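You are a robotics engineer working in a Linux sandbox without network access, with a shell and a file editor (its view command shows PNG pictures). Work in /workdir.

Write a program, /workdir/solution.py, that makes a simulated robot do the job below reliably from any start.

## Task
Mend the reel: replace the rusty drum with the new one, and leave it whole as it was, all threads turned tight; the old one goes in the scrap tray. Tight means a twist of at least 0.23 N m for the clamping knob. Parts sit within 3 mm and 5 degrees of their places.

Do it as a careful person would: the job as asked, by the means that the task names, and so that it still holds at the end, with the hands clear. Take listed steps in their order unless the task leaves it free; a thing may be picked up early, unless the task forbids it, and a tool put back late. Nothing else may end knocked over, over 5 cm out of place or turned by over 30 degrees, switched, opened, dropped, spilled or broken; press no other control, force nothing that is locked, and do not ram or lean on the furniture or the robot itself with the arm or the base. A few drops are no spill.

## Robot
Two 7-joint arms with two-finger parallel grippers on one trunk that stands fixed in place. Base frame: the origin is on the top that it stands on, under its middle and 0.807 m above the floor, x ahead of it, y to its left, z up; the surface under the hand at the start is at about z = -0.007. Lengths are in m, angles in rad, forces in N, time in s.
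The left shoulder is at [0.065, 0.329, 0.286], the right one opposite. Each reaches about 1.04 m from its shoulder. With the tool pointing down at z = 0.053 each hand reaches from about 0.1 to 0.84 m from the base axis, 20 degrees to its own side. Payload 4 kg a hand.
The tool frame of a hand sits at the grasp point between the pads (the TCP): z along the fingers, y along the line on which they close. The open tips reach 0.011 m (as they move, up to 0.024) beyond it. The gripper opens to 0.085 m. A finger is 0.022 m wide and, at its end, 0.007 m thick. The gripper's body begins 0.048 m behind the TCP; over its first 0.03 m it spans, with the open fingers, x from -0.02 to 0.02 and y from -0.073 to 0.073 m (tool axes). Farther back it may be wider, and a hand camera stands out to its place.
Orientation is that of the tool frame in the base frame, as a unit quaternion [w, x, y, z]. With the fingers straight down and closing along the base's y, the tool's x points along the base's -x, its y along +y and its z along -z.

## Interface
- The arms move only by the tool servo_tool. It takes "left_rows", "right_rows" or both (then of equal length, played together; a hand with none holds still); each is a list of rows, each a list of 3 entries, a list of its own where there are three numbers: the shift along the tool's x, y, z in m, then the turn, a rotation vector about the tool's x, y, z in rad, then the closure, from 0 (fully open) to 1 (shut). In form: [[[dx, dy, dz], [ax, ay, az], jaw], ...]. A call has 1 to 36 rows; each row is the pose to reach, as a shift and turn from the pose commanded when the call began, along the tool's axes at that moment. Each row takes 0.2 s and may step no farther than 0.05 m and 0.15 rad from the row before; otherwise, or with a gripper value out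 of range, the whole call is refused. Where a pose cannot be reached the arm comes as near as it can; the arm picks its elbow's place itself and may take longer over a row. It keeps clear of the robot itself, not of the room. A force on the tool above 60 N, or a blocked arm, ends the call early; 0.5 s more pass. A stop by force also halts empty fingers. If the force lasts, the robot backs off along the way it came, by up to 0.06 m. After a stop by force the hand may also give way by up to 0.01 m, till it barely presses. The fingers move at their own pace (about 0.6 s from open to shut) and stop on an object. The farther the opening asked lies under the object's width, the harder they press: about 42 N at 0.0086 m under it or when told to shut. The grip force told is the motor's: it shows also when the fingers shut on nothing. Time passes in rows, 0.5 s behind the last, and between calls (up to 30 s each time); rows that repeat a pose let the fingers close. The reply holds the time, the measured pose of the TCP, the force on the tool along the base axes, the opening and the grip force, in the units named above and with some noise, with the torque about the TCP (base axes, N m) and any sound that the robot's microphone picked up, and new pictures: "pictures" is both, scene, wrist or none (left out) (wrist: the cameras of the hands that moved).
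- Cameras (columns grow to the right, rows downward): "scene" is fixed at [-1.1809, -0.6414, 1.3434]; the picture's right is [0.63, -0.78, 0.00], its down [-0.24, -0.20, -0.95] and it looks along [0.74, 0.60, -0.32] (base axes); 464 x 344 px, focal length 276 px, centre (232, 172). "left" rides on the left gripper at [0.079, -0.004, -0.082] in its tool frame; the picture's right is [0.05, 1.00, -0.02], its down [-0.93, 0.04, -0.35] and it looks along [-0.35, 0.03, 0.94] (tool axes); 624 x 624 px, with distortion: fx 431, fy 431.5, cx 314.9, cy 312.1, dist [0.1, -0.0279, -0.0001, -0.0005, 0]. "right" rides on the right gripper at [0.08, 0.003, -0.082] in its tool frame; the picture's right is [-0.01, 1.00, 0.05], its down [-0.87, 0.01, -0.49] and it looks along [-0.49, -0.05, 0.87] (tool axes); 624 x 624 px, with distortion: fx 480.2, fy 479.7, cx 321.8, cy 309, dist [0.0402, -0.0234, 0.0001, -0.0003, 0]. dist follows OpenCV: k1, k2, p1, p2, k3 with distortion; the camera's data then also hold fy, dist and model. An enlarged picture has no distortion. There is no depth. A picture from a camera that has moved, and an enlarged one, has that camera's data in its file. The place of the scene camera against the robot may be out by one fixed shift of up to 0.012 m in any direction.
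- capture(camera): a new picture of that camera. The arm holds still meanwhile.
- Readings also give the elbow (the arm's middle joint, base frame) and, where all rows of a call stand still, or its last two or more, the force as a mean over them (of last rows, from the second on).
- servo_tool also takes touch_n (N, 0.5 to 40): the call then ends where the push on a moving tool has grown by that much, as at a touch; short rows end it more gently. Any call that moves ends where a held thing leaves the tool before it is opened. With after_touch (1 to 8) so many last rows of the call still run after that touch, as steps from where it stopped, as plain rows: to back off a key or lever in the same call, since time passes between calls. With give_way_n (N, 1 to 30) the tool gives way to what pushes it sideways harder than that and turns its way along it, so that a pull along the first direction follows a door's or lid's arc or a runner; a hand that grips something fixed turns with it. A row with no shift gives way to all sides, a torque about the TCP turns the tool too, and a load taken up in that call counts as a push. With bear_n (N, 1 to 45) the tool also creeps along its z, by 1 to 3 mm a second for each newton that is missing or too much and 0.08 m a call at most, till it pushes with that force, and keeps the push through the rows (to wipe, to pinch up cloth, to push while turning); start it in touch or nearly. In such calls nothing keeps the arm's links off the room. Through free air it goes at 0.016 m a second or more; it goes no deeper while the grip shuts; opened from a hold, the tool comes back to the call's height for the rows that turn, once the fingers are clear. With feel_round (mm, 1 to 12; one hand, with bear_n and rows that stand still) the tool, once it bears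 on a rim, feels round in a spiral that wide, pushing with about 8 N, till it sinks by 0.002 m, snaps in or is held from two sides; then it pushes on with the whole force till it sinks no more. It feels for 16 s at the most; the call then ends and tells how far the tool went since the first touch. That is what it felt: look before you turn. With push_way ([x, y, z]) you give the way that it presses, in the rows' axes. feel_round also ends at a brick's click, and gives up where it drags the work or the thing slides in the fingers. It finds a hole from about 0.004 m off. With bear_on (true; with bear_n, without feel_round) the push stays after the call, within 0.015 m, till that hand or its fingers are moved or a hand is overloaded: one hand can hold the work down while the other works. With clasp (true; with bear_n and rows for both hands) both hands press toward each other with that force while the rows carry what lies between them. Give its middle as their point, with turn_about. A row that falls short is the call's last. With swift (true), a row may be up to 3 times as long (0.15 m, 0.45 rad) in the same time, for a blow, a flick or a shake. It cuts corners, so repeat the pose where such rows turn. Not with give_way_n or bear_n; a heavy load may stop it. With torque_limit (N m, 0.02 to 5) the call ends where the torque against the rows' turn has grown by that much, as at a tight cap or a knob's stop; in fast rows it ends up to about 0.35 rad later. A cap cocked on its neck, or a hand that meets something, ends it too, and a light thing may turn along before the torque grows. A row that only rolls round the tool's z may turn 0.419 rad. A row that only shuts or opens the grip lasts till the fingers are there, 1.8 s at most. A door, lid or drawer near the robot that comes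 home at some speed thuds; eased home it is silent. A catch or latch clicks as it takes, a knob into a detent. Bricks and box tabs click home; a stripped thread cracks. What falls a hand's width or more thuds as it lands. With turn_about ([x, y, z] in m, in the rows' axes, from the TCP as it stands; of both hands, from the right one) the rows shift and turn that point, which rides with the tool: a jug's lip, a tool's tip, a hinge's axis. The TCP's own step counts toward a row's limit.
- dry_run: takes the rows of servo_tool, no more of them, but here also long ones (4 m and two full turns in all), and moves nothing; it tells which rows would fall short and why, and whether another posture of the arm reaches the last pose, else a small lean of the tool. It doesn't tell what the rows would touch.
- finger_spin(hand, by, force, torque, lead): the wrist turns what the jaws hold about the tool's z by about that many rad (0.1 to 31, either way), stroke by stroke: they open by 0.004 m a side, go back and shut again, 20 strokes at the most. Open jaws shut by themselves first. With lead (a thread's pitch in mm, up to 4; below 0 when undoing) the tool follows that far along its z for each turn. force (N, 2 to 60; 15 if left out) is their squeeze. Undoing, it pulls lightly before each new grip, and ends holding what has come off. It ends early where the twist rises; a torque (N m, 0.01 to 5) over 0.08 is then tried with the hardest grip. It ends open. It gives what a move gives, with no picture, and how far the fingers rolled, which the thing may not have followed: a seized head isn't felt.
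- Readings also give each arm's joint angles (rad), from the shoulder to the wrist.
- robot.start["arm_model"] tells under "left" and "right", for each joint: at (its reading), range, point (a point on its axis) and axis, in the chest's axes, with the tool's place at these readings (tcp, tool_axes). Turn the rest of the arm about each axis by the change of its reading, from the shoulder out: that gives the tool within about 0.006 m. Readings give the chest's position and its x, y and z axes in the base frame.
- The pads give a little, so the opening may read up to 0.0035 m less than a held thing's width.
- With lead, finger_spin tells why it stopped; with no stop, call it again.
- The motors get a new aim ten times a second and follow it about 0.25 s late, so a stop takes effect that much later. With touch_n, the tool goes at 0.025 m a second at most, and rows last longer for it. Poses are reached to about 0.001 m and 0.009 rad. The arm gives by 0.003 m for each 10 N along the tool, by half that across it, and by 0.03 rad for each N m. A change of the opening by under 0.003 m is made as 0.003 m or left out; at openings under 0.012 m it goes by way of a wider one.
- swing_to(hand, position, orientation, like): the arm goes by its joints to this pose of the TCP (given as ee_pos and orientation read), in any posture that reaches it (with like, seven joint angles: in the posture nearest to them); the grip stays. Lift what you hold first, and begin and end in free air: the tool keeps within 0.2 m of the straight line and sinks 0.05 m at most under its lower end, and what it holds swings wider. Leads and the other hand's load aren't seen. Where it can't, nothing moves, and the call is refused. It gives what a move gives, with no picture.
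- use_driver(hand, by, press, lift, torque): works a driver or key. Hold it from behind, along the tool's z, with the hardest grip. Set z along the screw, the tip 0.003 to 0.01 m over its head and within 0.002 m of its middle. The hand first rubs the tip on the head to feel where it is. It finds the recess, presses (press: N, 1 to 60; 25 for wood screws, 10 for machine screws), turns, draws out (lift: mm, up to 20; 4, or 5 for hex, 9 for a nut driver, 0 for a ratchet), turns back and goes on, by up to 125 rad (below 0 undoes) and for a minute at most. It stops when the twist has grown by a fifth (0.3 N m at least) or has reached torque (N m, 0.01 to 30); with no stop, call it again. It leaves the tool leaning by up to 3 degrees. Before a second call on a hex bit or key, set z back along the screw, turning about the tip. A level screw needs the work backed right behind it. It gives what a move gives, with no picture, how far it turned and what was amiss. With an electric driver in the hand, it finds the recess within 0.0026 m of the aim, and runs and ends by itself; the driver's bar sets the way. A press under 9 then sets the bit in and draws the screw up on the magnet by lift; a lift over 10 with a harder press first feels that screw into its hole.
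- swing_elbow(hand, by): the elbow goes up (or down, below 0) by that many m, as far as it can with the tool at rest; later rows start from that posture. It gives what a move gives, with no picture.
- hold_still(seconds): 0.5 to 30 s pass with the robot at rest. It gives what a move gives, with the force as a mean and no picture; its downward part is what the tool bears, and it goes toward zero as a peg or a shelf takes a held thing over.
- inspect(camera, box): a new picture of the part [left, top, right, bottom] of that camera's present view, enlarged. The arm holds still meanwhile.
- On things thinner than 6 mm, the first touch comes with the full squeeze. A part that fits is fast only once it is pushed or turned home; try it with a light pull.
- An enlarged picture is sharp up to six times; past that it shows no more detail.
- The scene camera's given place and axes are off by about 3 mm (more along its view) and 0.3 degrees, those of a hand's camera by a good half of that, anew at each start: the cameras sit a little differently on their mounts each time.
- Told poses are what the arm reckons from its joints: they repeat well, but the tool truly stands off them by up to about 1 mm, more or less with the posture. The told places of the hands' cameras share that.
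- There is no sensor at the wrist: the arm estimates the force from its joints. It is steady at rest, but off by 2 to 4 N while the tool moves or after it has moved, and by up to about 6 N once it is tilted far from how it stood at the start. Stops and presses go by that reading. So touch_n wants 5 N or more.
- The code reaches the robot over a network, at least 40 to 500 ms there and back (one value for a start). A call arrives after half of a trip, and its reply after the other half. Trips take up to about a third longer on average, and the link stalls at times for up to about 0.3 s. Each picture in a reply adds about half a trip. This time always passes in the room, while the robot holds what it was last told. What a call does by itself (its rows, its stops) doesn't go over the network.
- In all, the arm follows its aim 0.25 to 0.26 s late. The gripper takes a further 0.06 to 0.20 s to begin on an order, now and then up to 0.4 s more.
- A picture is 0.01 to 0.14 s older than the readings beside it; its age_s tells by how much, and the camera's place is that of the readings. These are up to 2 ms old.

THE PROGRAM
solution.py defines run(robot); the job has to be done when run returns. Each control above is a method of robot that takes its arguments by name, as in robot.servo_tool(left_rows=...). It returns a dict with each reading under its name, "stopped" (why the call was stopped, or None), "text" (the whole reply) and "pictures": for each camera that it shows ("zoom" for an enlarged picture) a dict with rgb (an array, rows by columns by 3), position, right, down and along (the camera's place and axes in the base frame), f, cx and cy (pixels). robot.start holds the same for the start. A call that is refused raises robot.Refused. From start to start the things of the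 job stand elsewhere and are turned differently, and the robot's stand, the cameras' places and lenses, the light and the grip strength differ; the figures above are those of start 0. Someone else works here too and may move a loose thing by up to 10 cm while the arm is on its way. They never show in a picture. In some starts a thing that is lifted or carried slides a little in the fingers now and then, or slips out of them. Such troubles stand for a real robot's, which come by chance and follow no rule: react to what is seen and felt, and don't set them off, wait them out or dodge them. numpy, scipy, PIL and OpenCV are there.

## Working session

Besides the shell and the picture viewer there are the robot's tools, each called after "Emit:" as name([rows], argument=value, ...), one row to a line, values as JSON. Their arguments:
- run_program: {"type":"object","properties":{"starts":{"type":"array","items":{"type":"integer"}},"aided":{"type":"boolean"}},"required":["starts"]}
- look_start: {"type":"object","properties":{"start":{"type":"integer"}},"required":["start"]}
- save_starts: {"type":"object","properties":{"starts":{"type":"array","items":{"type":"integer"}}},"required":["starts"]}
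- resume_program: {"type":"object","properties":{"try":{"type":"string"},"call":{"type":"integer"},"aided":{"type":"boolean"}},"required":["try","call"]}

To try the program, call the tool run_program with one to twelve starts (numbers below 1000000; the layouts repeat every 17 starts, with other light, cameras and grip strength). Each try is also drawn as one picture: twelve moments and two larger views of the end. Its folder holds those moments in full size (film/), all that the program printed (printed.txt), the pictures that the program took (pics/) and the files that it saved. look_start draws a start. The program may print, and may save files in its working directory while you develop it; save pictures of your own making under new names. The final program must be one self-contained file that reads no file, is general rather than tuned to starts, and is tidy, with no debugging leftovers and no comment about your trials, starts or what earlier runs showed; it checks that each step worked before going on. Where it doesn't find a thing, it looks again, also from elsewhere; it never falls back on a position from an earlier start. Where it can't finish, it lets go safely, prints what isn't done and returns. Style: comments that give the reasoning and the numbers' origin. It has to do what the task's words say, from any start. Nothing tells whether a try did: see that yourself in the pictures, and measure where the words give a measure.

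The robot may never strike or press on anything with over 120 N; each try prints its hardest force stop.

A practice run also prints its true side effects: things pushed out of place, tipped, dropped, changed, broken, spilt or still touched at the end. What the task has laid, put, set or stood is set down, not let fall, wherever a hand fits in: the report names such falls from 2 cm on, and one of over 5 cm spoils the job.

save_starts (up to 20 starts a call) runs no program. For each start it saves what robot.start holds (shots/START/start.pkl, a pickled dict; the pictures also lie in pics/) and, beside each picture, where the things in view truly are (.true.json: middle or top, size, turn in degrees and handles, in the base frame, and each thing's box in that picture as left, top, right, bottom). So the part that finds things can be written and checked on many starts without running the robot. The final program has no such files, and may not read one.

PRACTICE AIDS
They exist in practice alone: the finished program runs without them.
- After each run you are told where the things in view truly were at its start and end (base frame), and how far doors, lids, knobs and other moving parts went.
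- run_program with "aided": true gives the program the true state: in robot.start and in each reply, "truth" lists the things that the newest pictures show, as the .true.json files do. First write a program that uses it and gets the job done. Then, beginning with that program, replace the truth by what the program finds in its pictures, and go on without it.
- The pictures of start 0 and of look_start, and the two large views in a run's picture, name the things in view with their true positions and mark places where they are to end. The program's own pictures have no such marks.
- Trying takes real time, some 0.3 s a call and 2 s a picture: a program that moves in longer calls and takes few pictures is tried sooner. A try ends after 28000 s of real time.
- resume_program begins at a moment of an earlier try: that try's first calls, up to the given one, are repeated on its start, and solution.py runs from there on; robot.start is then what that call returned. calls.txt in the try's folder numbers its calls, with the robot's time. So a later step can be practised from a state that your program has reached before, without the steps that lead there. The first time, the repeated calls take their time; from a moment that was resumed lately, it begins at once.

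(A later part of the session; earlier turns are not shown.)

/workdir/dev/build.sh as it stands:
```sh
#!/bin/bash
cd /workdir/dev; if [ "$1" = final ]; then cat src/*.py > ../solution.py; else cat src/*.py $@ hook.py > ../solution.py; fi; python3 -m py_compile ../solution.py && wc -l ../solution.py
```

```bash
cd /workdir/dev; cat src/f_handle.py
```

```text
# ---------------------------------------------------------------- moving parts

# Near its own shoulder and far from it an arm reaches the bench only with the hand tilted.
TILTS = (0, 0.2, -0.2, 0.35, -0.35, 0.5, -0.5)
# A part's foot is lined up just over the axle's end, and again over the posts' pins and the step
# under the thread, where the play is down to half a millimetre.
STEPS = (AXLE_TOP + 0.003, 0.0565)
# A part this near to its height is home; on the pins' ends the plate would lie 2.7 mm too high.
SEATED = 0.0019
REEL_DOUBT = [0.004, 0.004, 0.005, 0, 0, 0.02, 0.015]
Grip = collections.namedtuple("Grip", "ease name arm heading tilt")


class Handler(Bench):
    """Looks for things, picks parts up and puts them down."""

    def __init__(self, robot):
        super().__init__(robot)
        self.worker = self.grip = self.hand = None
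        self.views, self.blocked = [], []
        self.changes = {arm: itertools.cycle((0, 0.2, -0.2)) for arm in self.arms}

    def other(self, arm):
        return self.arms[arm is self.arms[0]]

    def rise(self, arm):
        if arm.pos[2] < self.top + HOVER - 0.005:
            arm.line(self.at_height(arm.pos, HOVER), step=0.01)

    def park(self, arm):
        self.rise(arm)
        arm.fold()

    def hover(self, arm, pos, rot):
        self.park(self.other(arm))
        self.rise(arm)
        arm.travel(self.at_height(pos, HOVER), rot)

    # ---- looking

    def look_around(self, arm):
        """Pictures of this arm's half of the bench from high up, each time from somewhat other places."""
        self.park(arm)
        self.park(self.other(arm))
        views, change = [], next(self.changes[arm])
        for outward, tilt in ((-1.15, 0.3), (-0.6, 0.6), (-0.3, 0.3), (0.4, 0.3), (1.15, 0.3)):
            arm.swing(*arm.lookout(outward + change * (abs(outward) < 1), tilt + change / 2))
            views.append(arm.look())
        return views

    def survey(self):
        for arm in self.arms:
            arm.line(np.array([LANE, arm.pos[1], 0.27]))
        for arm in self.arms:
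            self.park(arm)
        for _ in range(3):
            self.views = [view for arm in self.arms for view in self.look_around(arm)]
            if self.read_survey(self.views):
                return
        raise Trouble("the reel, the new drum on its board and the scrap tray were not all found")

    def hunt(self, name, view):
        """Find a thing that is not where it was: in this view, from near by, from high up, with the other arm."""
        arm, views = view.arm, [view]
        pos, rot = self.at_height(arm.pos, HOVER), arm.rot
        if self.search(name, views):
            return
        self.rise(arm)
        for shift in ([0.08, 0, 0], [0.03, 0.08, 0], [0.03, -0.08, 0], [-0.08, 0, 0]):
            place = self.at_height(pos + rot @ shift, HOVER + 0.03)
            if self.ease(arm, place, rot, arm.opening) > 0:
                arm.line(place, rot)
                views.append(arm.look())
        if not (self.search(name, views) or self.search(name, self.look_around(arm))
                or self.search(name, self.look_around(self.other(arm)))):
            raise Trouble(f"the {name} is not to be seen")

    def check(self, name, view):
        """Bring a thing's place up to date. If it has gone, find it; the step then starts anew."""
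        if name in self.stack():
            self.check("frame", view)
        if not self.refit(name, [view]):
            self.hunt(name, view)
            raise Trouble(f"the {name} was not where it had been")

    def appoint_worker(self):
        """Choose the arm that works on the reel, where the hand has to stand upright, and true its camera."""
        axle = self.things["frame"].pos

        def merit(arm):
            rot = facing(bearing(axle - arm.shoulder))
            ease = min([arm.reach(self.at_height(axle, height), rot) for height in (0.025, HOVER)]
                       + [self.grips(arm, "plate", self.seat("plate"), 0)[0][0]])
            if arm is self.worker and ease > 0:
                return np.inf
            return ease - 0.3 * np.linalg.norm(self.things["new drum"].pos - arm.shoulder)

        arm = max(self.arms, key=merit)
        if arm is not self.worker:
            self.calibrate(arm)
            self.worker = arm

    def measure_reel(self, arm, rot):
        """Two pictures of the reel, 6 cm apart with the hand turned this way, and the reel as they show it."""
        frame, views = self.things["frame"], []
        aside = 0.03 * level(bearing(frame.pos - arm.shoulder) + np.pi / 2)
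        for shift in (aside, -aside):
            pos = self.at_height(frame.pos, HOVER)
            self.hover(arm, pos + shift * (self.ease(arm, pos + shift, rot, arm.opening) > 0), rot)
            views.append(arm.look())
        # From high up, a lower and larger reel looks much the same.
        reel = best_match(fit(self.reel().changed(np.r_[rise * UP, 0, 0, 0, 0]), views, REEL_DOUBT, (), (30, 16, 8, 3))
                          for rise in (0, -0.008, 0.008))
        if reel.match < SEEN:
            self.hunt("frame", views[-1])
            raise Trouble("the frame was not where it had been")
        self.set_frame(reel)
        self.refit("knob", views)
        return views, reel

    def calibrate(self, arm):
        """Measure the frame, and how the camera sits on the hand, from two sides and by touch.

        The holes have half a millimetre of play on the axle, a third of the camera's given error.
        """
        knob = self.seat("knob")
        rots = [knob.rot @ facing(heading) for ease, heading in self.grips(arm, "knob", knob, 0) if ease > 0]
        if len(rots) < 2:
            raise Trouble("no hand has room over the reel")
        rots = min(itertools.combinations(rots, 2), key=lambda pair: np.round(pair[0][:, 0] @ pair[1][:, 0], 2))
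        arm.opening = 0.06
        (views, first), (more, reel) = [self.measure_reel(arm, rot) for rot in rots]
        # What the camera is off turns with the hand, and so the two sides disagree.
        shift = np.r_[np.linalg.solve((rots[0] - rots[1])[:2, :2], (reel.pos - first.pos)[:2]), 0]
        if np.linalg.norm(shift) > 0.007:
            raise Trouble("the frame has moved while it was measured")
        arm.mount_error[:3] += shift
        self.set_frame(reel.changed(np.r_[rots[1] @ shift, 0, 0, 0, 0]))
        reel = fit(self.reel(), views + more, REEL_DOUBT + [0.002, 0.002, 0] + [0.003] * 3, (), (6, 4, 3))
        arm.mount_error += reel.mount_change
        self.set_frame(reel)
        self.refit("knob", views + more)
        # Upright views cannot tell the camera's height on the hand; shut fingers on the knob can.
        seen = self.things["knob"].world(KNOB_TOP * UP) + tip_reach(0) * UP
        arm.opening = 0
        self.hover(arm, seen, arm.rot)
        arm.line(seen + 0.008 * UP)
        if not (arm.feel(seen - 0.012 * UP, step=0.001) and arm.feel(seen - 0.012 * UP, step=0.001)):
            raise Trouble("the knob was not felt where it was seen")
        error = arm.pos[2] - seen[2]
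        arm.mount_error[2] -= error
        self.set_frame(reel.changed(np.r_[error * UP, 0, 0, 0, 0]))
        self.rise(arm)
        # The other camera needs less; its pictures of the reel from high up do for it.
        reel = fit(self.reel(), [view for view in self.views if view.arm is not arm],
                   [0.0003] * 2 + [0] * 5 + [0.002] * 3 + [0.003] * 3)
        self.other(arm).mount_error += reel.mount_change * (reel.match > SEEN)

    # ---- picking up and putting down

    def target(self, name, goal):
        """Where a part is to lie: on the frame, in the tray or, the plate, on the knob."""
        base = self.things[goal]
        if goal == "frame":
            return self.seat(name, THREAD_START if name == "knob" else None)
        if goal == "tray":
            return Body(PARTS[name].shape, base.world(0.004 * UP), base.rot, self.scale)
        return Body(PLATE, base.world(KNOB_TOP * UP), base.rot, self.scale)

    def plan(self, name, goal):
        """The best grip for a part; one that also reaches the goal, if there is such."""
        def rated(arm, tilt):
            ease, heading = next((grip for grip in self.grips(arm, name, self.things[name], tilt)
                                  if all(abs(wrap(grip[1] - way, np.pi)) > 0.6 for way in self.blocked)), (-1, 0))
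            if ease <= 0:
                return Grip(ease, name, arm, heading, tilt)
            if goal != "tray" and arm is not self.worker:
                there = -1
            else:
                there = 1 if goal == "bench" else self.grips(arm, name, self.target(name, goal), tilt)[0][0]
            ease = min(ease, there) + 2 if there > 0 else ease
            return Grip(ease + 0.8 * (0.5 - abs(tilt)) + 0.3 * (arm is self.worker), name, arm, heading, tilt)

        best = rated(self.worker, 0)
        if best.ease < 3.3:
            best = max((rated(arm, tilt) for arm in self.arms for tilt in TILTS), key=lambda grip: grip.ease)
        if best.ease <= 0:
            self.blocked = []
            raise Cramped(f"no hand has room to grip the {name}")
        return best

    def pick(self, grip):
        name, arm, width = grip.name, grip.arm, PARTS[grip.name].width * self.scale
        arm.opening = self.open_for(name)
        self.hover(arm, *self.grip_pose(name, self.things[name], grip.heading, grip.tilt))
        self.check(name, arm.look())
        pos, rot = self.grip_pose(name, self.things[name], grip.heading, grip.tilt)
        arm.line(self.at_height(pos, HOVER), rot)
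        squeeze = 0.01
        if arm.feel(pos, step=0.005) and arm.feel(pos):
            tips = self.things[name].local(arm.pos + tip_reach(arm.opening) * rot[:, 2])[2]
            if tips > PARTS[name].highest + 0.011 * abs(np.sin(grip.tilt)):
                self.blocked.append(grip.heading)
                raise Trouble(f"a finger met something beside the {name}")
            # The tips come down as they shut. A plate that lies flat would jump out of a hard pinch.
            arm.line(arm.pos + (tip_reach(width) - tip_reach(arm.opening)) * UP)
            squeeze = 0.003 if name == "plate" else squeeze
        arm.grip(width - squeeze)
        if abs(arm.width - width) > 0.004:
            raise Trouble(f"the fingers shut to {arm.width:.3f} m, not on the {name}")
        self.grip, self.hand, self.blocked = grip, Body(None, arm.pos, arm.rot), []
        if self.on_axle(name) and not self.comes_off(arm):
            self.grip = None
            raise Trouble(f"the {name} takes the reel along")
        self.rise(arm)

    def comes_off(self, arm):
        """Lift what is gripped on the axle a little; if the whole reel hangs on it, go back down.

        A part weighs under 2 N and the reel about 14 N, under which the arm gives by 4 mm.
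        """
        arm.line(arm.pos + 0.004 * UP, step=0.002)
        free = arm.force[2] > -6
        if not free:
            arm.line(arm.pos - 0.004 * UP, step=0.002)
        return free

    def watch(self, name):
        """Take a picture and see in it how the held part sits now; gives it and whether that could be seen."""
        view = self.grip.arm.look()
        held, self.hand = self.things[name].carried(self.hand, view.hand), view.hand
        # Between flat pads a part can only slide down and swing about the line on which they close.
        for slide, swing in itertools.product((0, 0.006), (0, 0.2, -0.2)):
            moved = self.hand.changed(np.r_[-slide * UP, swing * self.hand.rot[:, 1], 0])
            self.things[name] = held.carried(self.hand, moved)
            if view.arm.width < PARTS[name].width * self.scale - 0.006:
                raise Slipped(f"the {name} is no longer between the fingers")
            if self.refit(name, [view], slack=0.002):
                return view, True
        self.things[name] = held
        return view, False

    def pose_for(self, name, target):
        """The tool's pose that brings the held part to the target."""
        hand = self.hand.carried(self.things[name], target)
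        return hand.pos, hand.rot

    def put(self, goal):
        """Set the held part down at its goal or, if this grip cannot, on the bench; tell whether that will do."""
        _, name, arm, heading, tilt = self.grip
        ways = [(-1, 0)]
        if goal == "tray" or goal != "bench" and arm is self.worker:
            ways = self.grips(arm, name, self.target(name, goal), tilt)
        place = goal if ways[0][0] > 0 else "bench"
        if place == "bench":
            then = self.worker if goal != "tray" else self.other(arm)
            ease, spot = self.free_spot(name, [(arm, tilt), (then, 0)])
            if ease <= 0:
                raise Trouble(f"there is no room on the bench for the {name}")
            ways = self.grips(arm, name, spot, tilt)
        # The plate and the spool go back the same way round as they came off.
        same = place == "frame" and name in ("plate", "spool")
        spin = heading if same and any(ease > 0 and way == heading for ease, way in ways) else ways[0][1]

        def target():
            body = spot if place == "bench" else self.target(name, place)
            return body.changed(np.r_[0, 0, 0, (spin - heading) * UP, 0])

        pos, rot = self.pose_for(name, target())
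        # The plate would hide the knob under it, so the hand first stops to one side.
        aside = max((side * 0.06 * rot[:, 1] * (place == "knob") for side in (1, -1)), key=lambda shift: (
            arm.reach(self.at_height(pos + shift, HOVER), rot) > 0, -abs(pos[0] + shift[0] - LANE)))
        self.hover(arm, pos + aside, rot)
        for tries in range(4):
            view, seen = self.watch(name)
            short = self.things[name].pos[2] - target().pos[2]
            if -0.006 < short < (SEATED if place == "frame" else 0.005 if seen else 0.02):
                self.release(name, place)
                return place == goal or goal == "knob"
            if tries == (3 if place == "frame" else 1):
                break
            if place in ("frame", "knob") and not (seen and self.things[name].tilt < 0.25):
                raise Askew(f"the {name} no longer sits square in the fingers")
            if place != "bench":
                self.check(place, view)
            pos, rot = self.pose_for(name, target())
            if place != "frame":
                self.lower(arm, pos, rot, short, [0.03])
                continue
            self.lower(arm, pos, rot, short, [self.seat(name, step).pos[2] - target().pos[2] for step in STEPS])
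            # A part that has stopped short stands on an edge; a small spiral finds the way past it.
            if arm.pos[2] - pos[2] > SEATED:
                arm.press(8, feel_round=1.5 + tries)
        if place == "bench":
            self.taken |= np.linalg.norm(self.grid - spot.pos, axis=2) < 0.04
        raise Askew(f"the {name} stopped {1000 * short:.0f} mm over its place")

    def lower(self, arm, pos, rot, height, halts):
        """Come down from this height over a pose until something is felt, lining up anew at each halt."""
        arm.line(pos + (height + 0.0015) * UP, rot)
        for halt in [halt for halt in halts if 0 < halt < height] or [height + 0.0015]:
            if arm.feel(pos + halt * UP, step=0.005):
                return
            arm.settle(pos + halt * UP, rot)
        arm.feel(pos - 0.008 * UP)

    def release(self, name, place):
        """Let go and look: on the frame a part has to sit within the 3 mm and 5 degrees allowed."""
        arm, self.grip = self.grip.arm, None
        arm.grip(self.open_for(name))
        self.rise(arm)
        view = arm.look()
        if place == "frame" and not self.on_axle(name):
            self.check("frame", view)
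        self.check(name, view)
        part = self.things[name]
        if place == "frame" and not (self.on_axle(name) and part.tilt < 0.07
                                     and part.pos[2] - self.target(name, place).pos[2] < SEATED + 0.0005):
            raise Trouble(f"the {name} does not sit in its place")

    def move(self, name, goal):
        """Bring a part to its goal, by as many grips as that takes."""
        trouble = None
        for _ in range(10):
            try:
                if trouble:
                    self.recover(name, trouble)
                trouble = None
                if not self.grip:
                    self.appoint_worker()
                    self.pick(self.plan(name, goal))
                if self.put(goal):
                    return
            except Trouble as error:
                print(f"{error}; trying again")
                trouble = error
        raise Trouble(f"the {name} could not be brought to the {goal}")

    def recover(self, name, trouble):
        """Get the hands up; find a part that has slipped, lay down one that is held badly, free one that is cramped."""
        dropper = self.grip.arm if self.grip and isinstance(trouble, Slipped) else None
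        if dropper:
            self.grip = None
        for arm in self.arms:
            if not self.grip and arm.pos[2] < self.top + HOVER + 0.05:
                arm.grip(self.open_for(name))
            self.rise(arm)
        if dropper:
            view = dropper.look()
            self.hunt(name, view)
            # What falls may knock its neighbours aside.
            for other in PARTS:
                body = self.things[other]
                if (other != name and not self.on_axle(other) and np.linalg.norm(body.pos - self.things[name].pos) < 0.15
                        and view.shows(body.world(body.shape.points), self.screens(other)).mean() > 0.6):
                    self.check(other, view)
        elif self.grip and isinstance(trouble, Askew):
            self.put("bench")
        elif isinstance(trouble, Cramped) and not self.on_axle(name):
            self.drag(name)

    def drag(self, name):
        """Draw a part 4 cm toward the open, with a corner of the shut fingers in the mouth of its bore."""
        part, others = self.things[name], [Body(FEET, np.zeros(3), np.eye(3)), *self.bodies(name)]
        edges, mouth = part.world(part.shape.points), part.world(part.shape.points[:, 2].max() * UP)

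        def room(shift):
            return sum(min(body.shape.distance(body.local(edges + share * shift)).min() for body in others)
                       for share in (0.25, 0.5, 1))

        def ease(arm, pos, rot):
            return min(self.ease(arm, place, rot, 0, (name,)) for end in (pos, pos + shift)
                       for place in (end + 0.005 * UP, self.at_height(end, HOVER)))

        shift = max((0.04 * level(way) for way in np.radians(range(0, 360, 15))), key=room)
        arm, pos, rot = max(((arm, *touch_pose(mouth, bearing(shift) + aside, lean, roll))
                             for lean in (0.4, 0.7) for aside in np.radians((0, 45, -45, 90, -90, 135, -135, 180))
                             for roll in np.radians((45, -45, 135, -135)) for arm in self.arms),
                            key=lambda touch: min(ease(*touch), 0.7))
        if ease(arm, pos, rot) <= 0:
            raise Trouble(f"no finger reaches the {name}")
        arm.opening = 0
        self.hover(arm, pos, rot)
        arm.feel(pos + 0.002 * UP, step=0.005)
        arm.press(10)
        arm.press(10, shift)
        self.rise(arm)
        arm.grip(self.open_for(name))
        self.hunt(name, arm.look())
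```

```bash
cd /workdir/dev; cat src/g_job.py; cat hook.py drop.py drop2.py ed.py vdev.py
```

```text
# ---------------------------------------------------------------- the knob's thread

# The axle's thread is an M8.
LEAD = 0.00125
# A stroke turns the knob by three of its eight flats, so the jaws always meet flats again.
EIGHTH = np.pi / 4
STROKE, CLIMB = 3 * EIGHTH, 3 / 8 * LEAD
# Rolls of more than 0.2 rad a row are too fast for the wrist, and the elbow would swing to help.
FAST, SLOW = 0.19, 0.08
# 0.23 N m are asked for, and the torque reading wanders by up to 0.2 N m.
TIGHT = 0.5


class Job(Handler):
    """The repair. The frame stands loose, so one hand presses it down while the other turns the knob."""

    def knob_pose(self, heading):
        return self.grip_pose("knob", self.things["knob"], heading, 0)

    def press_pose(self, along, side, swing, lean, roll):
        """Shut fingers on the rim of the base, near a corner, leaning away from the axle."""
        frame = self.things["frame"]
        spot = frame.world([np.clip(along, -0.073, 0.073), np.sign(side) * 0.042, BASE_TOP])
        return touch_pose(spot, bearing(spot - frame.pos) + swing, lean, roll)

    def plan_turning(self):
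        """The least heading of the worker's strokes, and a press by the other hand that leaves them room."""
        arm, helper = self.worker, self.other(self.worker)
        sweeps = []
        for least in np.arange(8) * EIGHTH:
            poses = [self.knob_pose(heading) for heading in np.linspace(least, least + STROKE, 7)]
            ease = min(self.grip_ease(arm, "knob", *pose) for pose in poses)
            if ease > 0:
                over = self.at_height(poses[0][0], HOVER), poses[0][1]
                poses += arm.route(arm.folded_toward(*over), over)
                clouds = zip(*(arm.cloud(*pose, self.open_for("knob")) for pose in poses))
                sweeps.append((ease, least, [cKDTree(np.concatenate(points)) for points in clouds]))

        def room(clouds, trees):
            """The ease between the arms; the robot keeps some 12 mm between its own parts."""
            gap = min(tree.query(points, distance_upper_bound=0.15)[0].min() - radius - own
                      for points, radius in zip(clouds, (0, LINK_RADIUS)) for tree, own in zip(trees, (0, LINK_RADIUS)))
            return (gap - 0.012) / 0.015

        def rated(press):
            """What a press lacks in ease all told, its least ease, and the strokes that suit it best."""
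            (pos, rot), swivel = self.press_pose(*press[:5]), press[5]
            clouds = helper.cloud(pos, rot, 0, swivel)
            ease, least = max((min(ease, room(clouds, trees)), least) for ease, least, trees in sweeps)
            # A wrist that straightens on the way down would make the forearm spin.
            eases = np.minimum(1, [ease, (helper.posture(pos, rot, swivel)[0][5] - 0.3) / 0.2,
                                   helper.reach(pos, rot, swivel), helper.reach(self.at_height(pos, HOVER), rot),
                                   self.ease(helper, pos + 0.01 * UP, rot, 0, swivel=swivel)])
            return np.linalg.norm(1 - eases, 4), eases.min(), least

        bounds = [(-0.1, 0.1), (-1, 1), (-1.3, 1.3), (0.4, 1), (-np.pi, np.pi), (-0.4, 0.4)]
        for seed in range(3 if sweeps else 0):
            press = differential_evolution(
                lambda press: rated(press)[0], bounds, strategy="rand1bin", maxiter=70, popsize=12,
                mutation=(0.4, 0.7), recombination=0.9, seed=seed, polish=False).x
            _, ease, least = rated(press)
            if ease > 0:
                return least, press[:5], press[5]
        raise Trouble("the hands have no room to hold the frame and turn the knob")

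    def press_frame(self, helper, press, swivel):
        helper.opening = 0
        self.hover(helper, *self.press_pose(*press))
        self.check("frame", helper.look())
        pos, rot = self.press_pose(*press)
        helper.swing(self.at_height(pos, HOVER), rot, swivel)
        helper.feel(pos + 0.003 * UP, step=0.005)
        helper.press(25, bear_on=True)
        if np.linalg.norm(helper.pos - pos) > 0.006:
            raise Trouble("the fingers did not come down on the frame's base")

    @contextlib.contextmanager
    def hands_on(self):
        """Press the frame down and bring the worker's open jaws round the knob; gives their least heading.

        Whatever happens then, the hands leave the way they came, as no other way is known to be clear.
        """
        arm, helper = self.worker, self.other(self.worker)
        self.park(arm)
        least, press, swivel = self.plan_turning()
        try:
            self.press_frame(helper, press, swivel)
            pos, rot = self.knob_pose(least)
            arm.opening = self.open_for("knob")
            arm.travel(self.at_height(pos, HOVER), rot)
            self.check("knob", arm.look())
            pos, rot = self.knob_pose(least)
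            arm.line(self.at_height(pos, HOVER), rot)
            if arm.feel(pos, step=0.005) and arm.feel(pos):
                raise Trouble("a finger met something beside the knob")
            try:
                yield least
            finally:
                # A hand that has slipped off the knob is back round it before it turns.
                arm.grip(self.open_for("knob"))
                arm.line(self.knob_pose(least)[0], step=0.005)
                arm.line(arm.pos, rot, twist=FAST)
            self.rise(arm)
            self.check("knob", arm.look())
        finally:
            self.park(arm)
            self.rise(helper)
            helper.swing(helper.pos, helper.rot)
            self.park(helper)

    def stroke(self, start, end, twist, **options):
        """Bring the open jaws to one heading, grip, and turn toward the other; gives the heading reached."""
        arm, width = self.worker, PARTS["knob"].width * self.scale
        pos, rot = self.knob_pose(start)
        # The knob draws a turning hand round its own axis, so the hand is only lined up while it is free.
        arm.grip(self.open_for("knob"))
        arm.line(arm.pos, rot, twist=FAST)
        if np.linalg.norm(arm.pos - pos) > 0.001:
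            arm.line(pos, rot)
        arm.grip(width - 0.01)
        if abs(arm.width - width) > 0.004:
            raise Trouble("the fingers did not shut on the knob")
        arm.line(arm.pos + CLIMB * (end - start) / STROKE * UP, self.knob_pose(end)[1], twist=twist, **options)
        turned = turn_vector(arm.rot @ rot.T)[2]
        self.things["knob"].pos[2] += np.clip(CLIMB * turned / STROKE, -self.knob_over(), -self.knob_over(THREAD_START))
        return start + turned

    def knob_over(self, height=None):
        """How far the knob is over this height on the frame, or over its seat."""
        return self.things["knob"].pos[2] - self.seat("knob", height).pos[2]

    def unscrew(self):
        """Undo the knob and leave it loose on the axle; one turn more than its height asks for makes sure."""
        with self.hands_on() as least:
            for count in range(3 + max(0, round(-self.knob_over(THREAD_START) / CLIMB))):
                self.stroke(least, least + STROKE, FAST if count else SLOW)

    def screw(self):
        """Run the knob down until two strokes in a row end at the twist of TIGHT."""
        with self.hands_on() as least:
            heading, firm = least, 0
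            # Up to a turn may pass before the thread takes; the rest of the strokes are for tightening.
            for _ in range(8 + round(self.knob_over() / CLIMB)):
                start = heading + (least + STROKE + 0.1 - heading) // EIGHTH * EIGHTH
                heading = self.stroke(start, least, SLOW if firm or self.knob_over() < LEAD else FAST,
                                      torque_limit=TIGHT)
                firm = firm + 1 if self.worker.reply["stopped"] else 0
                if firm == 2:
                    break
        if firm < 2 or self.knob_over() > 0.0012:
            raise Trouble(f"the knob is not tight on the plate but {1000 * self.knob_over():.1f} mm over it")

    def pick(self, grip):
        if grip.name == "knob" and self.on_axle("knob"):
            self.unscrew()
        super().pick(grip)

    def close_up(self):
        """Put the knob on and tighten it; if that fails twice, take it off and start its thread anew."""
        for count in range(6):
            if count % 2 == 0 or not self.on_axle("knob"):
                self.move("knob", "frame")
            try:
                self.appoint_worker()
                return self.screw()
            except Trouble as trouble:
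                print(f"{trouble}; trying again")
        raise Trouble("the knob could not be tightened")

    def give_up(self):
        """Lay down what is held, on the bench or else wherever the hand is, and take the hands away."""
        if self.grip:
            with contextlib.suppress(Trouble):
                self.put("bench")
        for arm in self.arms:
            with contextlib.suppress(Trouble):
                if self.grip and self.grip.arm is arm:
                    arm.feel(self.at_height(arm.pos, 0))
                    arm.grip(self.open_for(self.grip.name))
                self.park(arm)


def run(robot):
    job = Job(robot)
    steps = [("find the reel, the new drum and the scrap tray", job.survey),
             ("take the knob off", job.move, "knob", "bench"),
             ("take the side plate off", job.move, "plate", "knob"),
             ("take the spool off", job.move, "spool", "bench"),
             ("put the rusty drum in the scrap tray", job.move, "rusty drum", "tray"),
             ("put the new drum on", job.move, "new drum", "frame"),
             ("put the spool back", job.move, "spool", "frame"),
             ("put the side plate back", job.move, "plate", "frame"),
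             ("put the knob back and tighten it", job.close_up)]
    for done, (_, step, *details) in enumerate(steps):
        try:
            step(*details)
        except (Trouble, ValueError) as trouble:
            job.give_up()
            print(f"Giving up, as {trouble}. Not done: {'; '.join(left[0] for left in steps[done:])}.")
            return
    print("The reel is mended.")


# ================= development hook (not part of the final program)
import pickle as _pickle, traceback as _tb
class _Log:
    def __init__(s, robot): s._r = robot; s.start = robot.start; s.Refused = robot.Refused; s.log = []; s.n = 0; s.truth = {}; s._t(robot.start)
    def _t(s, r):
        t = r.get('truth') or []
        for x in t: s.truth[x['name']] = x
    def __getattr__(s, name):
        def call(**kw):
            s.n += 1
            try: r = getattr(s._r, name)(**kw)
            except Exception as e:
                D('REFUSED', name, e); raise
            s._t(r)
            d = {k: v for k, v in r.items() if k != 'pictures'}; d['call'] = (s.n, name, kw)
            d['pictures'] = {c: {k: v for k, v in p.items() if k != 'rgb'} for c, p in (r.get('pictures') or {}).items()}
            s.log.append(d)
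            ex = [l for l in r['text'].split('\n') if not l.startswith(('t:', 'left_', 'right_', 'chest', 'head', 'left joints', 'right joints', 'stops so', 'hardest press')) and "row's line" not in l and l.strip()]
            if ex and not d['pictures']: (D if any(w in ex[0] for w in ('torque grew', 'left the tool', 'touch')) else print)(f'  [{s.n}]', ex)
            return r
        return call
_run = run
def run(robot):
    global LOG
    LOG = _Log(robot)
    try: _run(LOG)
    except Exception: print(_tb.format_exc())
    finally:
        _pickle.dump(LOG.log, open('log.pkl', 'wb')); print('calls', LOG.n, 'pictures', sum(len(d['pictures']) for d in LOG.log))

import time as _time
_dbg = open('dbg.txt', 'w')
np.set_printoptions(precision=1, suppress=True, linewidth=200)
def D(*a): print(f'[{LOG.n} t={LOG.log[-1].get("t", 0) if LOG.log else 0:.0f}]', *a, file=_dbg, flush=True)
_print = print
def print(*a, **k):
    _print(*a, **k)
    if 'file' not in k: D('PRINT', *a)
_TN = {'frame': 'reel frame', 'knob': 'clamping knob', 'plate': 'side plate', 'spool': 'strap spool', 'new drum': 'new drum', 'rusty drum': 'rusty drum', 'tray': 'scrap tray'}
def _err(name, b):
    t = {x['name']: x for x in LOG.log[-1].get('truth') or []}.get(_TN.get(name))
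    if not t: return ''
    h = max(s[2] for s in b.shape.solids) / 2
    return f"TRUE err {1000 * (b.world(h * UP) - t['centre'])} tilt {t.get('tilt')}"
def _wrap(cls, name, after):
    f = getattr(cls, name)
    def g(self, *a, **k):
        before = dict(getattr(self, 'things', {})); t0 = _time.process_time()
        r = f(self, *a, **k); after(self, before, r, _time.process_time() - t0, *a, **k); return r
    setattr(cls, name, g)
STATES = []
def _state(s): return dict(n=LOG.n, things={k: (v.pos.copy(), v.rot.copy(), v.scale) for k, v in s.things.items()}, top=s.top, scale=s.scale, mount=[a.mount_error.copy() for a in s.arms], tint=[a.bench_tint for a in s.arms], worker=s.worker and s.worker.hand)
def _refit(s, before, r, dt, name, views, **k):
    b = s.things.get(name)
    if b is None or name not in before: return D('found', name, r, b and f'{b.match:.2f}')
    st = _state(s); st['before'] = {k: (v.pos, v.rot, v.scale) for k, v in before.items()}; st['name'] = name; STATES.append(st); _pickle.dump((STATES, s.taken), open('states.pkl', 'wb'))
    D('  fit', name, 'ok' if r else 'FAILED', f'{b.match:.2f} d', 1000 * (b.pos - before[name].pos), f'dyaw {np.degrees(wrap(b.yaw - before[name].yaw)):.1f} tilt {np.degrees(b.tilt):.1f} h {1000 * (b.pos[2] - s.top) / s.scale:.1f}', _err(name, b))
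_wrap(Bench, 'refit', _refit); _wrap(Bench, 'search', _refit)
_wrap(Bench, 'read_survey', lambda s, b, r, dt, *a: D('survey', r, f'{dt:.0f}s'))
_wrap(Handler, 'calibrate', lambda s, b, r, dt, arm: D('calibrated', arm.hand, *[1000 * a.mount_error for a in s.arms], f'top {1000 * s.top:.1f} scale {s.scale:.3f}'))
_wrap(Handler, 'plan', lambda s, b, r, dt, *a: D('PLAN', *a, f'{r.ease:.2f} {r.arm.hand} {r.heading:.2f} tilt {r.tilt} {dt:.0f}s'))
_wrap(Handler, 'pick', lambda s, b, r, dt, g: (setattr(s, 'lastname', g.name), D('picked', g.name, g.arm.width)))
_wrap(Handler, 'put', lambda s, b, r, dt, *a: D('put', s.lastname, *a, r, np.round(s.things[s.lastname].pos * 1000)))
_wrap(Arm, 'feel', lambda s, b, r, dt, pos, **k: r and D('  touch', 1000 * (s.pos - pos), s.force))
_wrap(Job, 'plan_turning', lambda s, b, r, dt: D('turning', [round(float(x), 2) for x in r[1]], f'{dt:.0f}s'))
_wrap(Job, 'press_frame', lambda s, b, r, dt, h, p, sw: D('hold', 1000 * (h.pos - s.press_pose(*p)[0]), h.force, f'sw {sw:.2f} elbow', 1000 * np.array(h.reply[h.hand + '_elbow']), 1000 * h.posture(h.pos, h.rot, sw)[1]))
_wrap(Handler, 'comes_off', lambda s, b, r, dt, a: D('  comes_off', r, a.force))
_wrap(Job, 'stroke', lambda s, b, r, dt, *a, **k: D('  stroke', s.worker.reply['stopped'] and 'STOP', f'{r - a[0]:.2f} tq {LOG.log[-1][s.worker.hand + "_ft_torque"][2] - LOG.log[-2][s.worker.hand + "_ft_torque"][2]:.2f} w {1000 * s.worker.width:.1f} over {1000 * s.knob_over():.1f}', s.worker.force, 1000 * (s.worker.pos - s.knob_pose(0)[0]), f'H {s.worker.reply[s.other(s.worker).hand + "_force"][2]}'))
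_wrap(Handler, 'drag', lambda s, b, r, dt, name: print('dragged', name, 1000 * (s.things[name].pos - b[name].pos)))


# ---- dev only: lets parts go on the way, to try the recovery
_send, _init = Arm.send, Job.__init__
_S = dict(grip=None, left=None, drops=0)
def _jinit(self, robot):
    _init(self, robot); _S['job'] = self; _S['dice'] = np.random.default_rng(int(np.asarray(robot.start['pictures']['left']['rgb']).sum()))
Job.__init__ = _jinit
def _dsend(self, rows, pictures="none", **options):
    job, dice = _S['job'], _S['dice']
    if job.grip is not _S['grip']:
        _S['grip'] = job.grip; _S['left'] = int(dice.integers(5, 19)) if job.grip and _S['drops'] < 5 and dice.random() < 0.4 else None
    if job.grip and job.grip.arm is self and _S['left'] is not None and not options and pictures == 'none':
        n = _S['left']; _S['left'] -= len(rows)
        if _S['left'] < 0:
            _S['left'] = None; _S['drops'] += 1; rows = rows + [rows[-1]] * 3
            _send(self, rows[:n] + [[*r[:2], closure(self.width + 0.004)] for r in rows[n:n + 3]])
            print('DROP', job.grip.name, np.round(1000 * (self.pos - job.things[job.grip.name].pos)))
            raise Slipped("x")
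    return _send(self, rows, pictures, **options)
Arm.send = _dsend


# ---- dev only: lets parts go on the way, to try the recovery
_send, _init = Arm.send, Job.__init__
_S = dict(grip=None, left=None, drops=0)
def _jinit(self, robot):
    _init(self, robot); _S['job'] = self; _S['dice'] = np.random.default_rng(int(np.asarray(robot.start['pictures']['left']['rgb']).sum()))
Job.__init__ = _jinit
def _dsend(self, rows, pictures="none", **options):
    job, dice = _S['job'], _S['dice']
    if job.grip is not _S['grip']:
        _S['grip'] = job.grip; _S['left'] = int(dice.integers(6, 20)) if job.grip and _S['drops'] < 7 and dice.random() < (0.6 if job.on_axle(job.grip.name) else 0.3) else None
    if job.grip and job.grip.arm is self and _S['left'] is not None and not options and pictures == 'none':
        n = _S['left']; _S['left'] -= len(rows)
        if _S['left'] < 0:
            _S['left'] = None; _S['drops'] += 1; rows = rows + [rows[-1]] * 3
            _send(self, rows[:n] + [[*r[:2], closure(self.width + 0.004)] for r in rows[n:n + 3]])
            print('DROP', job.grip.name, np.round(1000 * (self.pos - job.things[job.grip.name].pos)))
            raise Slipped("x")
    return _send(self, rows, pictures, **options)
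Arm.send = _dsend
def sub(f, a, b):
    f = '/workdir/dev/src/' + {x[0]: x for x in __import__('os').listdir('/workdir/dev/src')}[f] if len(f) == 1 else f
    s = open(f).read(); assert s.count(a) == 1, (f, a, s.count(a)); open(f, 'w').write(s.replace(a, b))
def between(f, a, b, new):
    f = '/workdir/dev/src/' + {x[0]: x for x in __import__('os').listdir('/workdir/dev/src')}[f] if len(f) == 1 else f
    s = open(f).read(); i = s.index(a); j = s.index(b, i + 1) if b else len(s); open(f, 'w').write(s[:i] + new + s[j:])
import os; os.environ["OMP_NUM_THREADS"] = os.environ["OPENBLAS_NUM_THREADS"] = "1"
import sys, glob, json, pickle, types
src = ''.join(open(f).read() for f in sorted(glob.glob('/workdir/dev/src/*.py')))
open('/tmp/sol_all.py','w').write(src)
exec(compile(src, '/tmp/sol_all.py', 'exec'))
cv2.setNumThreads(1); np.set_printoptions(precision=4, suppress=True, linewidth=200)
class FakeRobot:
    def __init__(s, start): s.start = start
def old_views(run, names, start=1):
    st = pickle.load(open(f'/workdir/shots/{start}/start.pkl', 'rb')); a = Arm(FakeRobot(st), 'right')
    p0 = st['pictures']['right']; ax0 = np.array([p0[k] for k in ('right', 'down', 'along')]).T
    M = a.rot.T @ ax0; t = a.rot.T @ (np.array(p0['position']) - a.pos); out = []
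    for n in names:
        w = 0.085
        if isinstance(n, tuple): n, w = n
        f = glob.glob(f'/workdir/runs/{run}/pics/{n:03d}_*.png')[0]; p = json.load(open(f[:-4] + '.json')); p['rgb'] = cv2.imread(f)[..., ::-1].copy()
        ax = np.array([p[k] for k in ('right', 'down', 'along')]).T
        a.rot = ax @ M.T; a.pos = np.array(p['position']) - a.rot @ t; a.width = w; a.reply = {'pictures': {'right': p}}; v = View(a); v.name = str(n); out.append(v)
    return out
def run_views(run):
    d = f'/workdir/runs/{run}'; log = pickle.load(open(d + '/log.pkl', 'rb'))
    files = sorted([f for f in glob.glob(d + '/pics/*.png') if not os.path.basename(f).startswith('000')], key=lambda f: int(os.path.basename(f).split('_')[0]))
    rs = [r for r in log if r['pictures']]; files = files[len(files) - len(rs):]
    first = [r for r in log if 'left_ee_pos' in r][0]
    arms = {h: Arm(FakeRobot(first), h) for h in ('left', 'right')}; out = []; T = {}
    for r, f in zip(rs, files):
        h = list(r['pictures'])[0]; assert h in f
        r['pictures'][h]['rgb'] = cv2.imread(f)[..., ::-1].copy(); arms[h].note(r); v = View(arms[h]); v.name = str(r['call'][0]); v.truth = {x['name']: x for x in r.get('truth') or []}; T.update(v.truth); out.append(v)
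    return out, T
def draw(view, bodies, others=(), k=2, crop=True, hand=False):
    im = cv2.resize(np.ascontiguousarray(view.picture['rgb'][..., ::-1]), None, fx=k, fy=k, interpolation=cv2.INTER_CUBIC); allp = []
    im = (255 * (im / 255.) ** 0.8).astype(np.uint8)
    for b in bodies:
        pts, nrm, pix, clear = nearest(view, b, [o for o in list(bodies) + list(others) if o is not b], 2)
        if not len(pts): continue
        q = view.project(b.world(pts)); allp.append(q)
        for p, e, c in zip(q, pix, clear):
            good = c > 0.4 and np.linalg.norm(p - e) < 1.2
            cv2.circle(im, tuple(np.round(((p + 0.5) * k - 0.5) * 16).astype(int)), 16, (0, 255, 0) if good else (0, 0, 255), -1, cv2.LINE_AA, 4)
    if hand:
        for p in view.project(view.hand.world(Shape(view.hand.shape.solids, spacing=0.001).points)): cv2.circle(im, tuple(np.round((p + 0.5) * k).astype(int)), 1, (255, 255, 0), -1)
    if crop and allp:
        q = np.concatenate(allp) * k; lo = np.maximum(q.min(0) - 30, 0).astype(int); hi = (q.max(0) + 30).astype(int); im = im[lo[1]:hi[1], lo[0]:hi[0]]
    im = im.copy(); cv2.putText(im, getattr(view, 'name', ''), (3, 14), 0, 0.55, (0, 255, 255), 1)
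    return im
def sheet(ims, cols, size, out='/tmp/m.png'):
    size = (size, size) if np.isscalar(size) else size; cs = []
    for im in ims:
        if im.ndim == 2: im = np.dstack([im] * 3)
        k = min(size[0] / im.shape[1], size[1] / im.shape[0]); im = cv2.resize(im, None, fx=k, fy=k, interpolation=cv2.INTER_AREA if k < 1 else cv2.INTER_LINEAR)
        c = np.zeros((size[1], size[0], 3), np.uint8); c[:im.shape[0], :im.shape[1]] = im[:size[1], :size[0]]; cs.append(c)
    while len(cs) % cols: cs.append(cs[0] * 0)
    cv2.imwrite(out, np.vstack([np.hstack(cs[i:i + cols]) for i in range(0, len(cs), cols)]))

def nearest(view, b, others, reach):
    pts, nrm, clear, off = view.edges_near(b, others, reach)
    if not len(pts): return pts, nrm, nrm, clear
    best = np.arange(len(pts)), (clear * np.exp(-(off / reach) ** 2)).argmax(1)
    return pts, nrm, view.project(b.world(pts)) + off[best][:, None] * nrm, clear[best]

def job_at(run, n, before=False):
    """Job with the state that the run had at call n."""
    S, taken = pickle.load(open(f'/workdir/runs/{run}/states.pkl', 'rb')); st = [s for s in S if s['n'] <= n]; st = [s for s in st if s['n'] == st[-1]['n']][0 if before else -1]
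    j = Job(FakeRobot(pickle.load(open('/workdir/shots/0/start.pkl', 'rb')))); j.top, j.scale, j.taken = st['top'], st['scale'], taken
    steps = Shape([(oblong(0.4, 2, 0.165), 0, 0.137), (oblong(0.4, 2, 0.2), 0, 0.2), (oblong(0.4, 2, 0.24), 0, 0.4)], spacing=1)
    sh = dict(frame=FRAME, tray=TRAY, board=BOARD, riser=steps, **{k: v.shape for k, v in PARTS.items()})
    j.things = {k: Body(sh[k], *v) for k, v in st['before' if before else 'things'].items()}
    for a, m, t in zip(j.arms, st['mount'], st['tint']):
        a.mount_error, a.bench_tint = m, t; a.pos, a.rot = a.lookout(); a.joints = a.posture(a.pos, a.rot)[0]
        if a.hand == st['worker']: j.worker = a
    j.calibrate = lambda arm: None
    return j
def views_for(j, run):
    vs, T = run_views(run)
    for v in vs: v.arm = j.arms[v.arm.hand == 'right']
    return {int(v.name): v for v in vs}
```

```bash
cd /workdir/dev; ./build.sh final; ls ../runs | tail -12; cat t_show.py; grep -n -E "DROP|PRINT|fit plate|found" ../runs/033_start82/dbg.txt | cut -c1-170 | tail -40
```

```text
1526 ../solution.py
031_start78
031_start79
031_start80
031_start81
032_start82
032_start83
032_start84
032_start85
032_start86
032_start88
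033_start82
033_start83
from vdev import *
ims=[]
for spec in sys.argv[1:]:
    run,n,name=spec.split(':'); n=int(n); j=job_at(run,n,True); v=views_for(j,run)[n]
    b=j.things[name]; o=j.screens(name); spin=0 if b.shape in (DRUM,SPOOL) else .05
    f=fit(b,[v],[.002,.002,.001,.02,.02,spin],o); ok=j.refit(name,[v]); print(spec,f'{f.match:.2f} ev {f.evidence:.0f}',j.is_it(name,f,[v]),ok,f'{j.things[name].match:.2f}')
    if name=='knob': print(np.median(v.tint_of(f,np.c_[ring(.01,sides=24),np.full(24,.0172)]),0))
    ims.append(draw(v,[j.things[name] if ok else f],o))
sheet(ims,min(len(ims),3),420)
1:[26 t=66] found new drum True 0.68
45:[160 t=419]   fit plate ok 0.49 d [-0.3 -0.1  0.2] dyaw -0.1 tilt 0.0 h 52.2 
48:[167 t=430]   fit plate ok 0.82 d [-0.6  0.1  0. ] dyaw 0.3 tilt 0.7 h 110.4 
51:[174 t=442]   fit plate ok 0.84 d [-0.  -0.1  0. ] dyaw -0.0 tilt 0.8 h 17.2 
52:[177 t=447]   fit plate ok 0.86 d [0.1 0.1 1.2] dyaw -0.1 tilt 0.4 h 18.4 
58:[184 t=459] PRINT DROP spool [ -1.  -3. 102.]
59:[184 t=459] PRINT x; trying again
105:[278 t=670]   fit plate ok 0.86 d [0.2 0.1 0. ] dyaw 0.0 tilt 0.4 h 18.4 
107:[283 t=681] PRINT DROP plate [-68.  31. 110.]
108:[283 t=681] PRINT x; trying again
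109:[285 t=683]   fit plate ok 0.83 d [-26.4   8.7 -18.2] dyaw 2.3 tilt 1.0 h 0.6 
110:[285 t=683] PRINT no hand has room to grip the plate; trying again
111:[296 t=719]   fit plate ok 0.89 d [-37.6  -9.4   0.6] dyaw 0.3 tilt 0.3 h 1.2 TRUE err [-0.5 -0.3  0.6] tilt 0
112:[296 t=719] PRINT dragged plate [-37.6  -9.4   0.6]
114:[301 t=741]   fit plate ok 0.86 d [ 0.7 -1.1  0. ] dyaw 0.2 tilt 0.3 h 1.2 
118:[309 t=756] PRINT DROP plate [-72.  77. 128.]
119:[309 t=756] PRINT x; trying again
120:[311 t=758]   fit plate ok 0.43 d [-21.8 243.6   0.6] dyaw 89.3 tilt 4.4 h 1.8 
122:[311 t=758] PRINT no hand has room to grip the plate; trying again
123:[312 t=762] PRINT no finger reaches the plate; trying again
124:[313 t=763] PRINT no hand has room to grip the plate; trying again
125:[314 t=764] PRINT no finger reaches the plate; trying again
126:[315 t=765] PRINT no hand has room to grip the plate; trying again
127:[316 t=766] PRINT no finger reaches the plate; trying again
128:[317 t=768] PRINT no hand has room to grip the plate; trying again
129:[319 t=779] PRINT Giving up, as the plate could not be brought to the frame. Not done: put the side plate back; put the knob back and tighten it.
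130:[319 t=779] PRINT calls 319 pictures 48
```

```bash
cd /workdir/runs; for d in $(ls -d 0*); do [ -f $d/dbg.txt ] && grep -h -A1 -E "slipped out|no longer between" $d/dbg.txt | grep -v "^--" | grep -E "fit|found" | cut -c1-130 | sed "s/^/$d /"; done | tail -30; echo; for d in 032* 033*; do grep -h -A2 -E "DROP" $d/dbg.txt | grep -E "fit|found" | cut -c1-150 | sed "s/^/$d /"; done
```

```text
024_start0 [148 t=398]   fit knob FAILED 0.77 d [0. 0. 0.] dyaw 0.0 tilt 0.0 h 62.7 TRUE err [-53.1 -25.4  -0.4] tilt 0
024_start0 [161 t=417]   fit knob FAILED 0.77 d [0. 0. 0.] dyaw 0.0 tilt 0.8 h 63.2 TRUE err [-0.8  0.   0.1] tilt 0
024_start3 [165 t=410]   fit plate ok 0.70 d [-23.4  14.1 -49.7] dyaw -0.3 tilt 0.6 h 2.2 TRUE err [-23.2  13.8 -49.8] tilt 0
025_start14 [164 t=428]   fit plate ok 0.52 d [ 0.1 -0.6  0.6] dyaw -0.3 tilt 0.6 h 52.9 
025_start3 [212 t=510]   fit rusty drum ok 0.89 d [ 0.4 -0.1 -0.2] dyaw -81.6 tilt 0.6 h 3.0 TRUE err [-0.1 -0.1 -1.1] tilt 0
029_start36 [171 t=472]   fit plate ok 0.70 d [-0.2  0.1 -0.2] dyaw -0.1 tilt 0.4 h 51.8 TRUE err [ 0.1 -0.4 -0.2] tilt 0
029_start50 [224 t=544]   fit new drum ok 0.88 d [-33.9  73.1  -8.2] dyaw -0.0 tilt 0.3 h -0.7 TRUE err [-0.  -1.7 -1.3] tilt 0
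029_start50 [233 t=560]   fit new drum ok 0.86 d [-0.9  4.   0.8] dyaw 0.0 tilt 0.3 h 0.1 TRUE err [-0.8 -0.1 -0.6] tilt 0
031_start75 [224 t=638]   fit rusty drum ok 0.93 d [ 0.8  0.3 -0.3] dyaw -86.2 tilt 0.2 h 2.9 
032_start84 [195 t=527]   fit plate ok 0.85 d [-17.6  -5.9   2.3] dyaw -3.8 tilt 1.6 h 2.7 TRUE err [-0.7  0.1  0.7] tilt 2
033_start83 [175 t=532]   fit plate ok 0.72 d [ 0.3 -0.7  0.1] dyaw 0.0 tilt 0.3 h 52.6 TRUE err [-0.2 -0.1 -0.1] tilt 0
033_start83 [185 t=552]   fit plate ok 0.74 d [-0.5  0.6 -0.3] dyaw -0.1 tilt 0.2 h 52.2 TRUE err [ 0.2  0.4 -0.4] tilt 0

032_start82 [189 t=467]   fit spool ok 0.79 d [-0.6  0.1 -0.2] dyaw 0.0 tilt 0.9 h 18.9 
032_start82 [281 t=658]   fit plate ok 0.80 d [-25.7  -7.6 -16.9] dyaw -14.1 tilt 1.9 h 0.7 
032_start83 [169 t=527]   fit plate ok 0.82 d [-80.1 -45.5 -55. ] dyaw 7.6 tilt 0.3 h -0.5 TRUE err [-0.4 -0.3 -1. ] tilt 0
032_start84 [155 t=445]   fit knob ok 0.67 d [-50.9 -15.8 -99.7] dyaw -73.7 tilt 1.3 h 2.0 TRUE err [-0.   0.8  1.9] tilt 0
032_start84 [184 t=502]   fit plate ok 0.74 d [130.6 -67.1 -52. ] dyaw -60.2 tilt 1.8 h -1.7 TRUE err [ 0.7 -0.8 -1.6] tilt 0
032_start84 [204 t=546]   fit plate ok 0.85 d [ 0.7 -0.4  0.1] dyaw 0.7 tilt 1.9 h 2.1 TRUE err [-0.3  0.9  0.1] tilt 2
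032_start84 [214 t=568]   fit plate ok 0.85 d [-7.5  2.7  0.2] dyaw 3.2 tilt 1.8 h 2.3 TRUE err [-0.4 -0.4  0.3] tilt 2
032_start85 [213 t=598]   fit rusty drum ok 0.94 d [ 0.2 -0.8  0.3] dyaw -0.0 tilt 0.5 h 3.8 TRUE err [-0.3  0.2 -0.4] tilt 0
032_start85 [223 t=618]   fit rusty drum ok 0.94 d [-0.  -0.1 -0.1] dyaw 0.0 tilt 0.4 h 3.7 TRUE err [ 0.   0.1 -0.5] tilt 0
032_start85 [232 t=637]   fit rusty drum ok 0.94 d [0.4 0.3 0.1] dyaw 0.0 tilt 0.2 h 3.7 TRUE err [ 0.2  0.4 -0.4] tilt 0
032_start85 [256 t=697]   fit new drum ok 0.93 d [-5.   3.2  0.1] dyaw -0.0 tilt 0.1 h 7.4 TRUE err [ 0.5 -0.3 -0.7] tilt 0
032_start86 [180 t=467]   fit plate ok 0.95 d [   3.2   -3.  -108.3] dyaw -1.7 tilt 1.7 h 1.7 TRUE err [ 0.6 -0.4 -0.5] tilt 2
032_start86 [267 t=624]   fit spool ok 0.83 d [-5.1  6.5 -0.2] dyaw -59.9 tilt 0.3 h -0.5 TRUE err [ 0.9 -0.6 -1.1] tilt 0
032_start86 [275 t=638]   fit spool ok 0.84 d [ 2.3 -1.5 -0.2] dyaw -0.0 tilt 0.3 h -0.7 TRUE err [ 1.1 -1.1 -1.3] tilt 0
032_start88 [168 t=495]   fit knob FAILED 0.79 d [0. 0. 0.] dyaw 0.0 tilt 0.0 h 62.0 TRUE err [267.5 -97.1  62.3] tilt 0
033_start82 [187 t=461]   fit spool ok 0.80 d [-1.1  0.9 -0.1] dyaw 0.0 tilt 0.8 h 18.8 
033_start82 [285 t=683]   fit plate ok 0.83 d [-26.4   8.7 -18.2] dyaw 2.3 tilt 1.0 h 0.6 
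033_start82 [311 t=758]   fit plate ok 0.43 d [-21.8 243.6   0.6] dyaw 89.3 tilt 4.4 h 1.8 
033_start83 [166 t=512]   fit plate ok 0.74 d [-0.3  1.   0.3] dyaw 0.1 tilt 0.4 h 52.4 TRUE err [ 0.4  0.6 -0.3] tilt 0
033_start83 [272 t=759]   fit spool ok 0.83 d [ 8.4 31.9  0.1] dyaw 0.2 tilt 0.1 h -0.4 TRUE err [-0.5 -0.1 -1. ] tilt 0
033_start83 [281 t=778]   fit spool ok 0.79 d [-3.  14.1  4.6] dyaw 0.0 tilt 5.6 h 4.0 TRUE err [ 0.4  0.3 -0.5] tilt 6
033_start83 [334 t=889]   fit knob ok 0.77 d [ 41.9 -31.7  -5.4] dyaw 79.0 tilt 0.5 h -5.5 TRUE err [ 0.3  0.7 -6.4] tilt 180
033_start83 [343 t=913]   fit knob ok 0.77 d [-99.9 -40.4   0.2] dyaw -15.5 tilt 0.4 h -5.3 TRUE err [ 0.3 -0.2 -6.1] tilt 180
```

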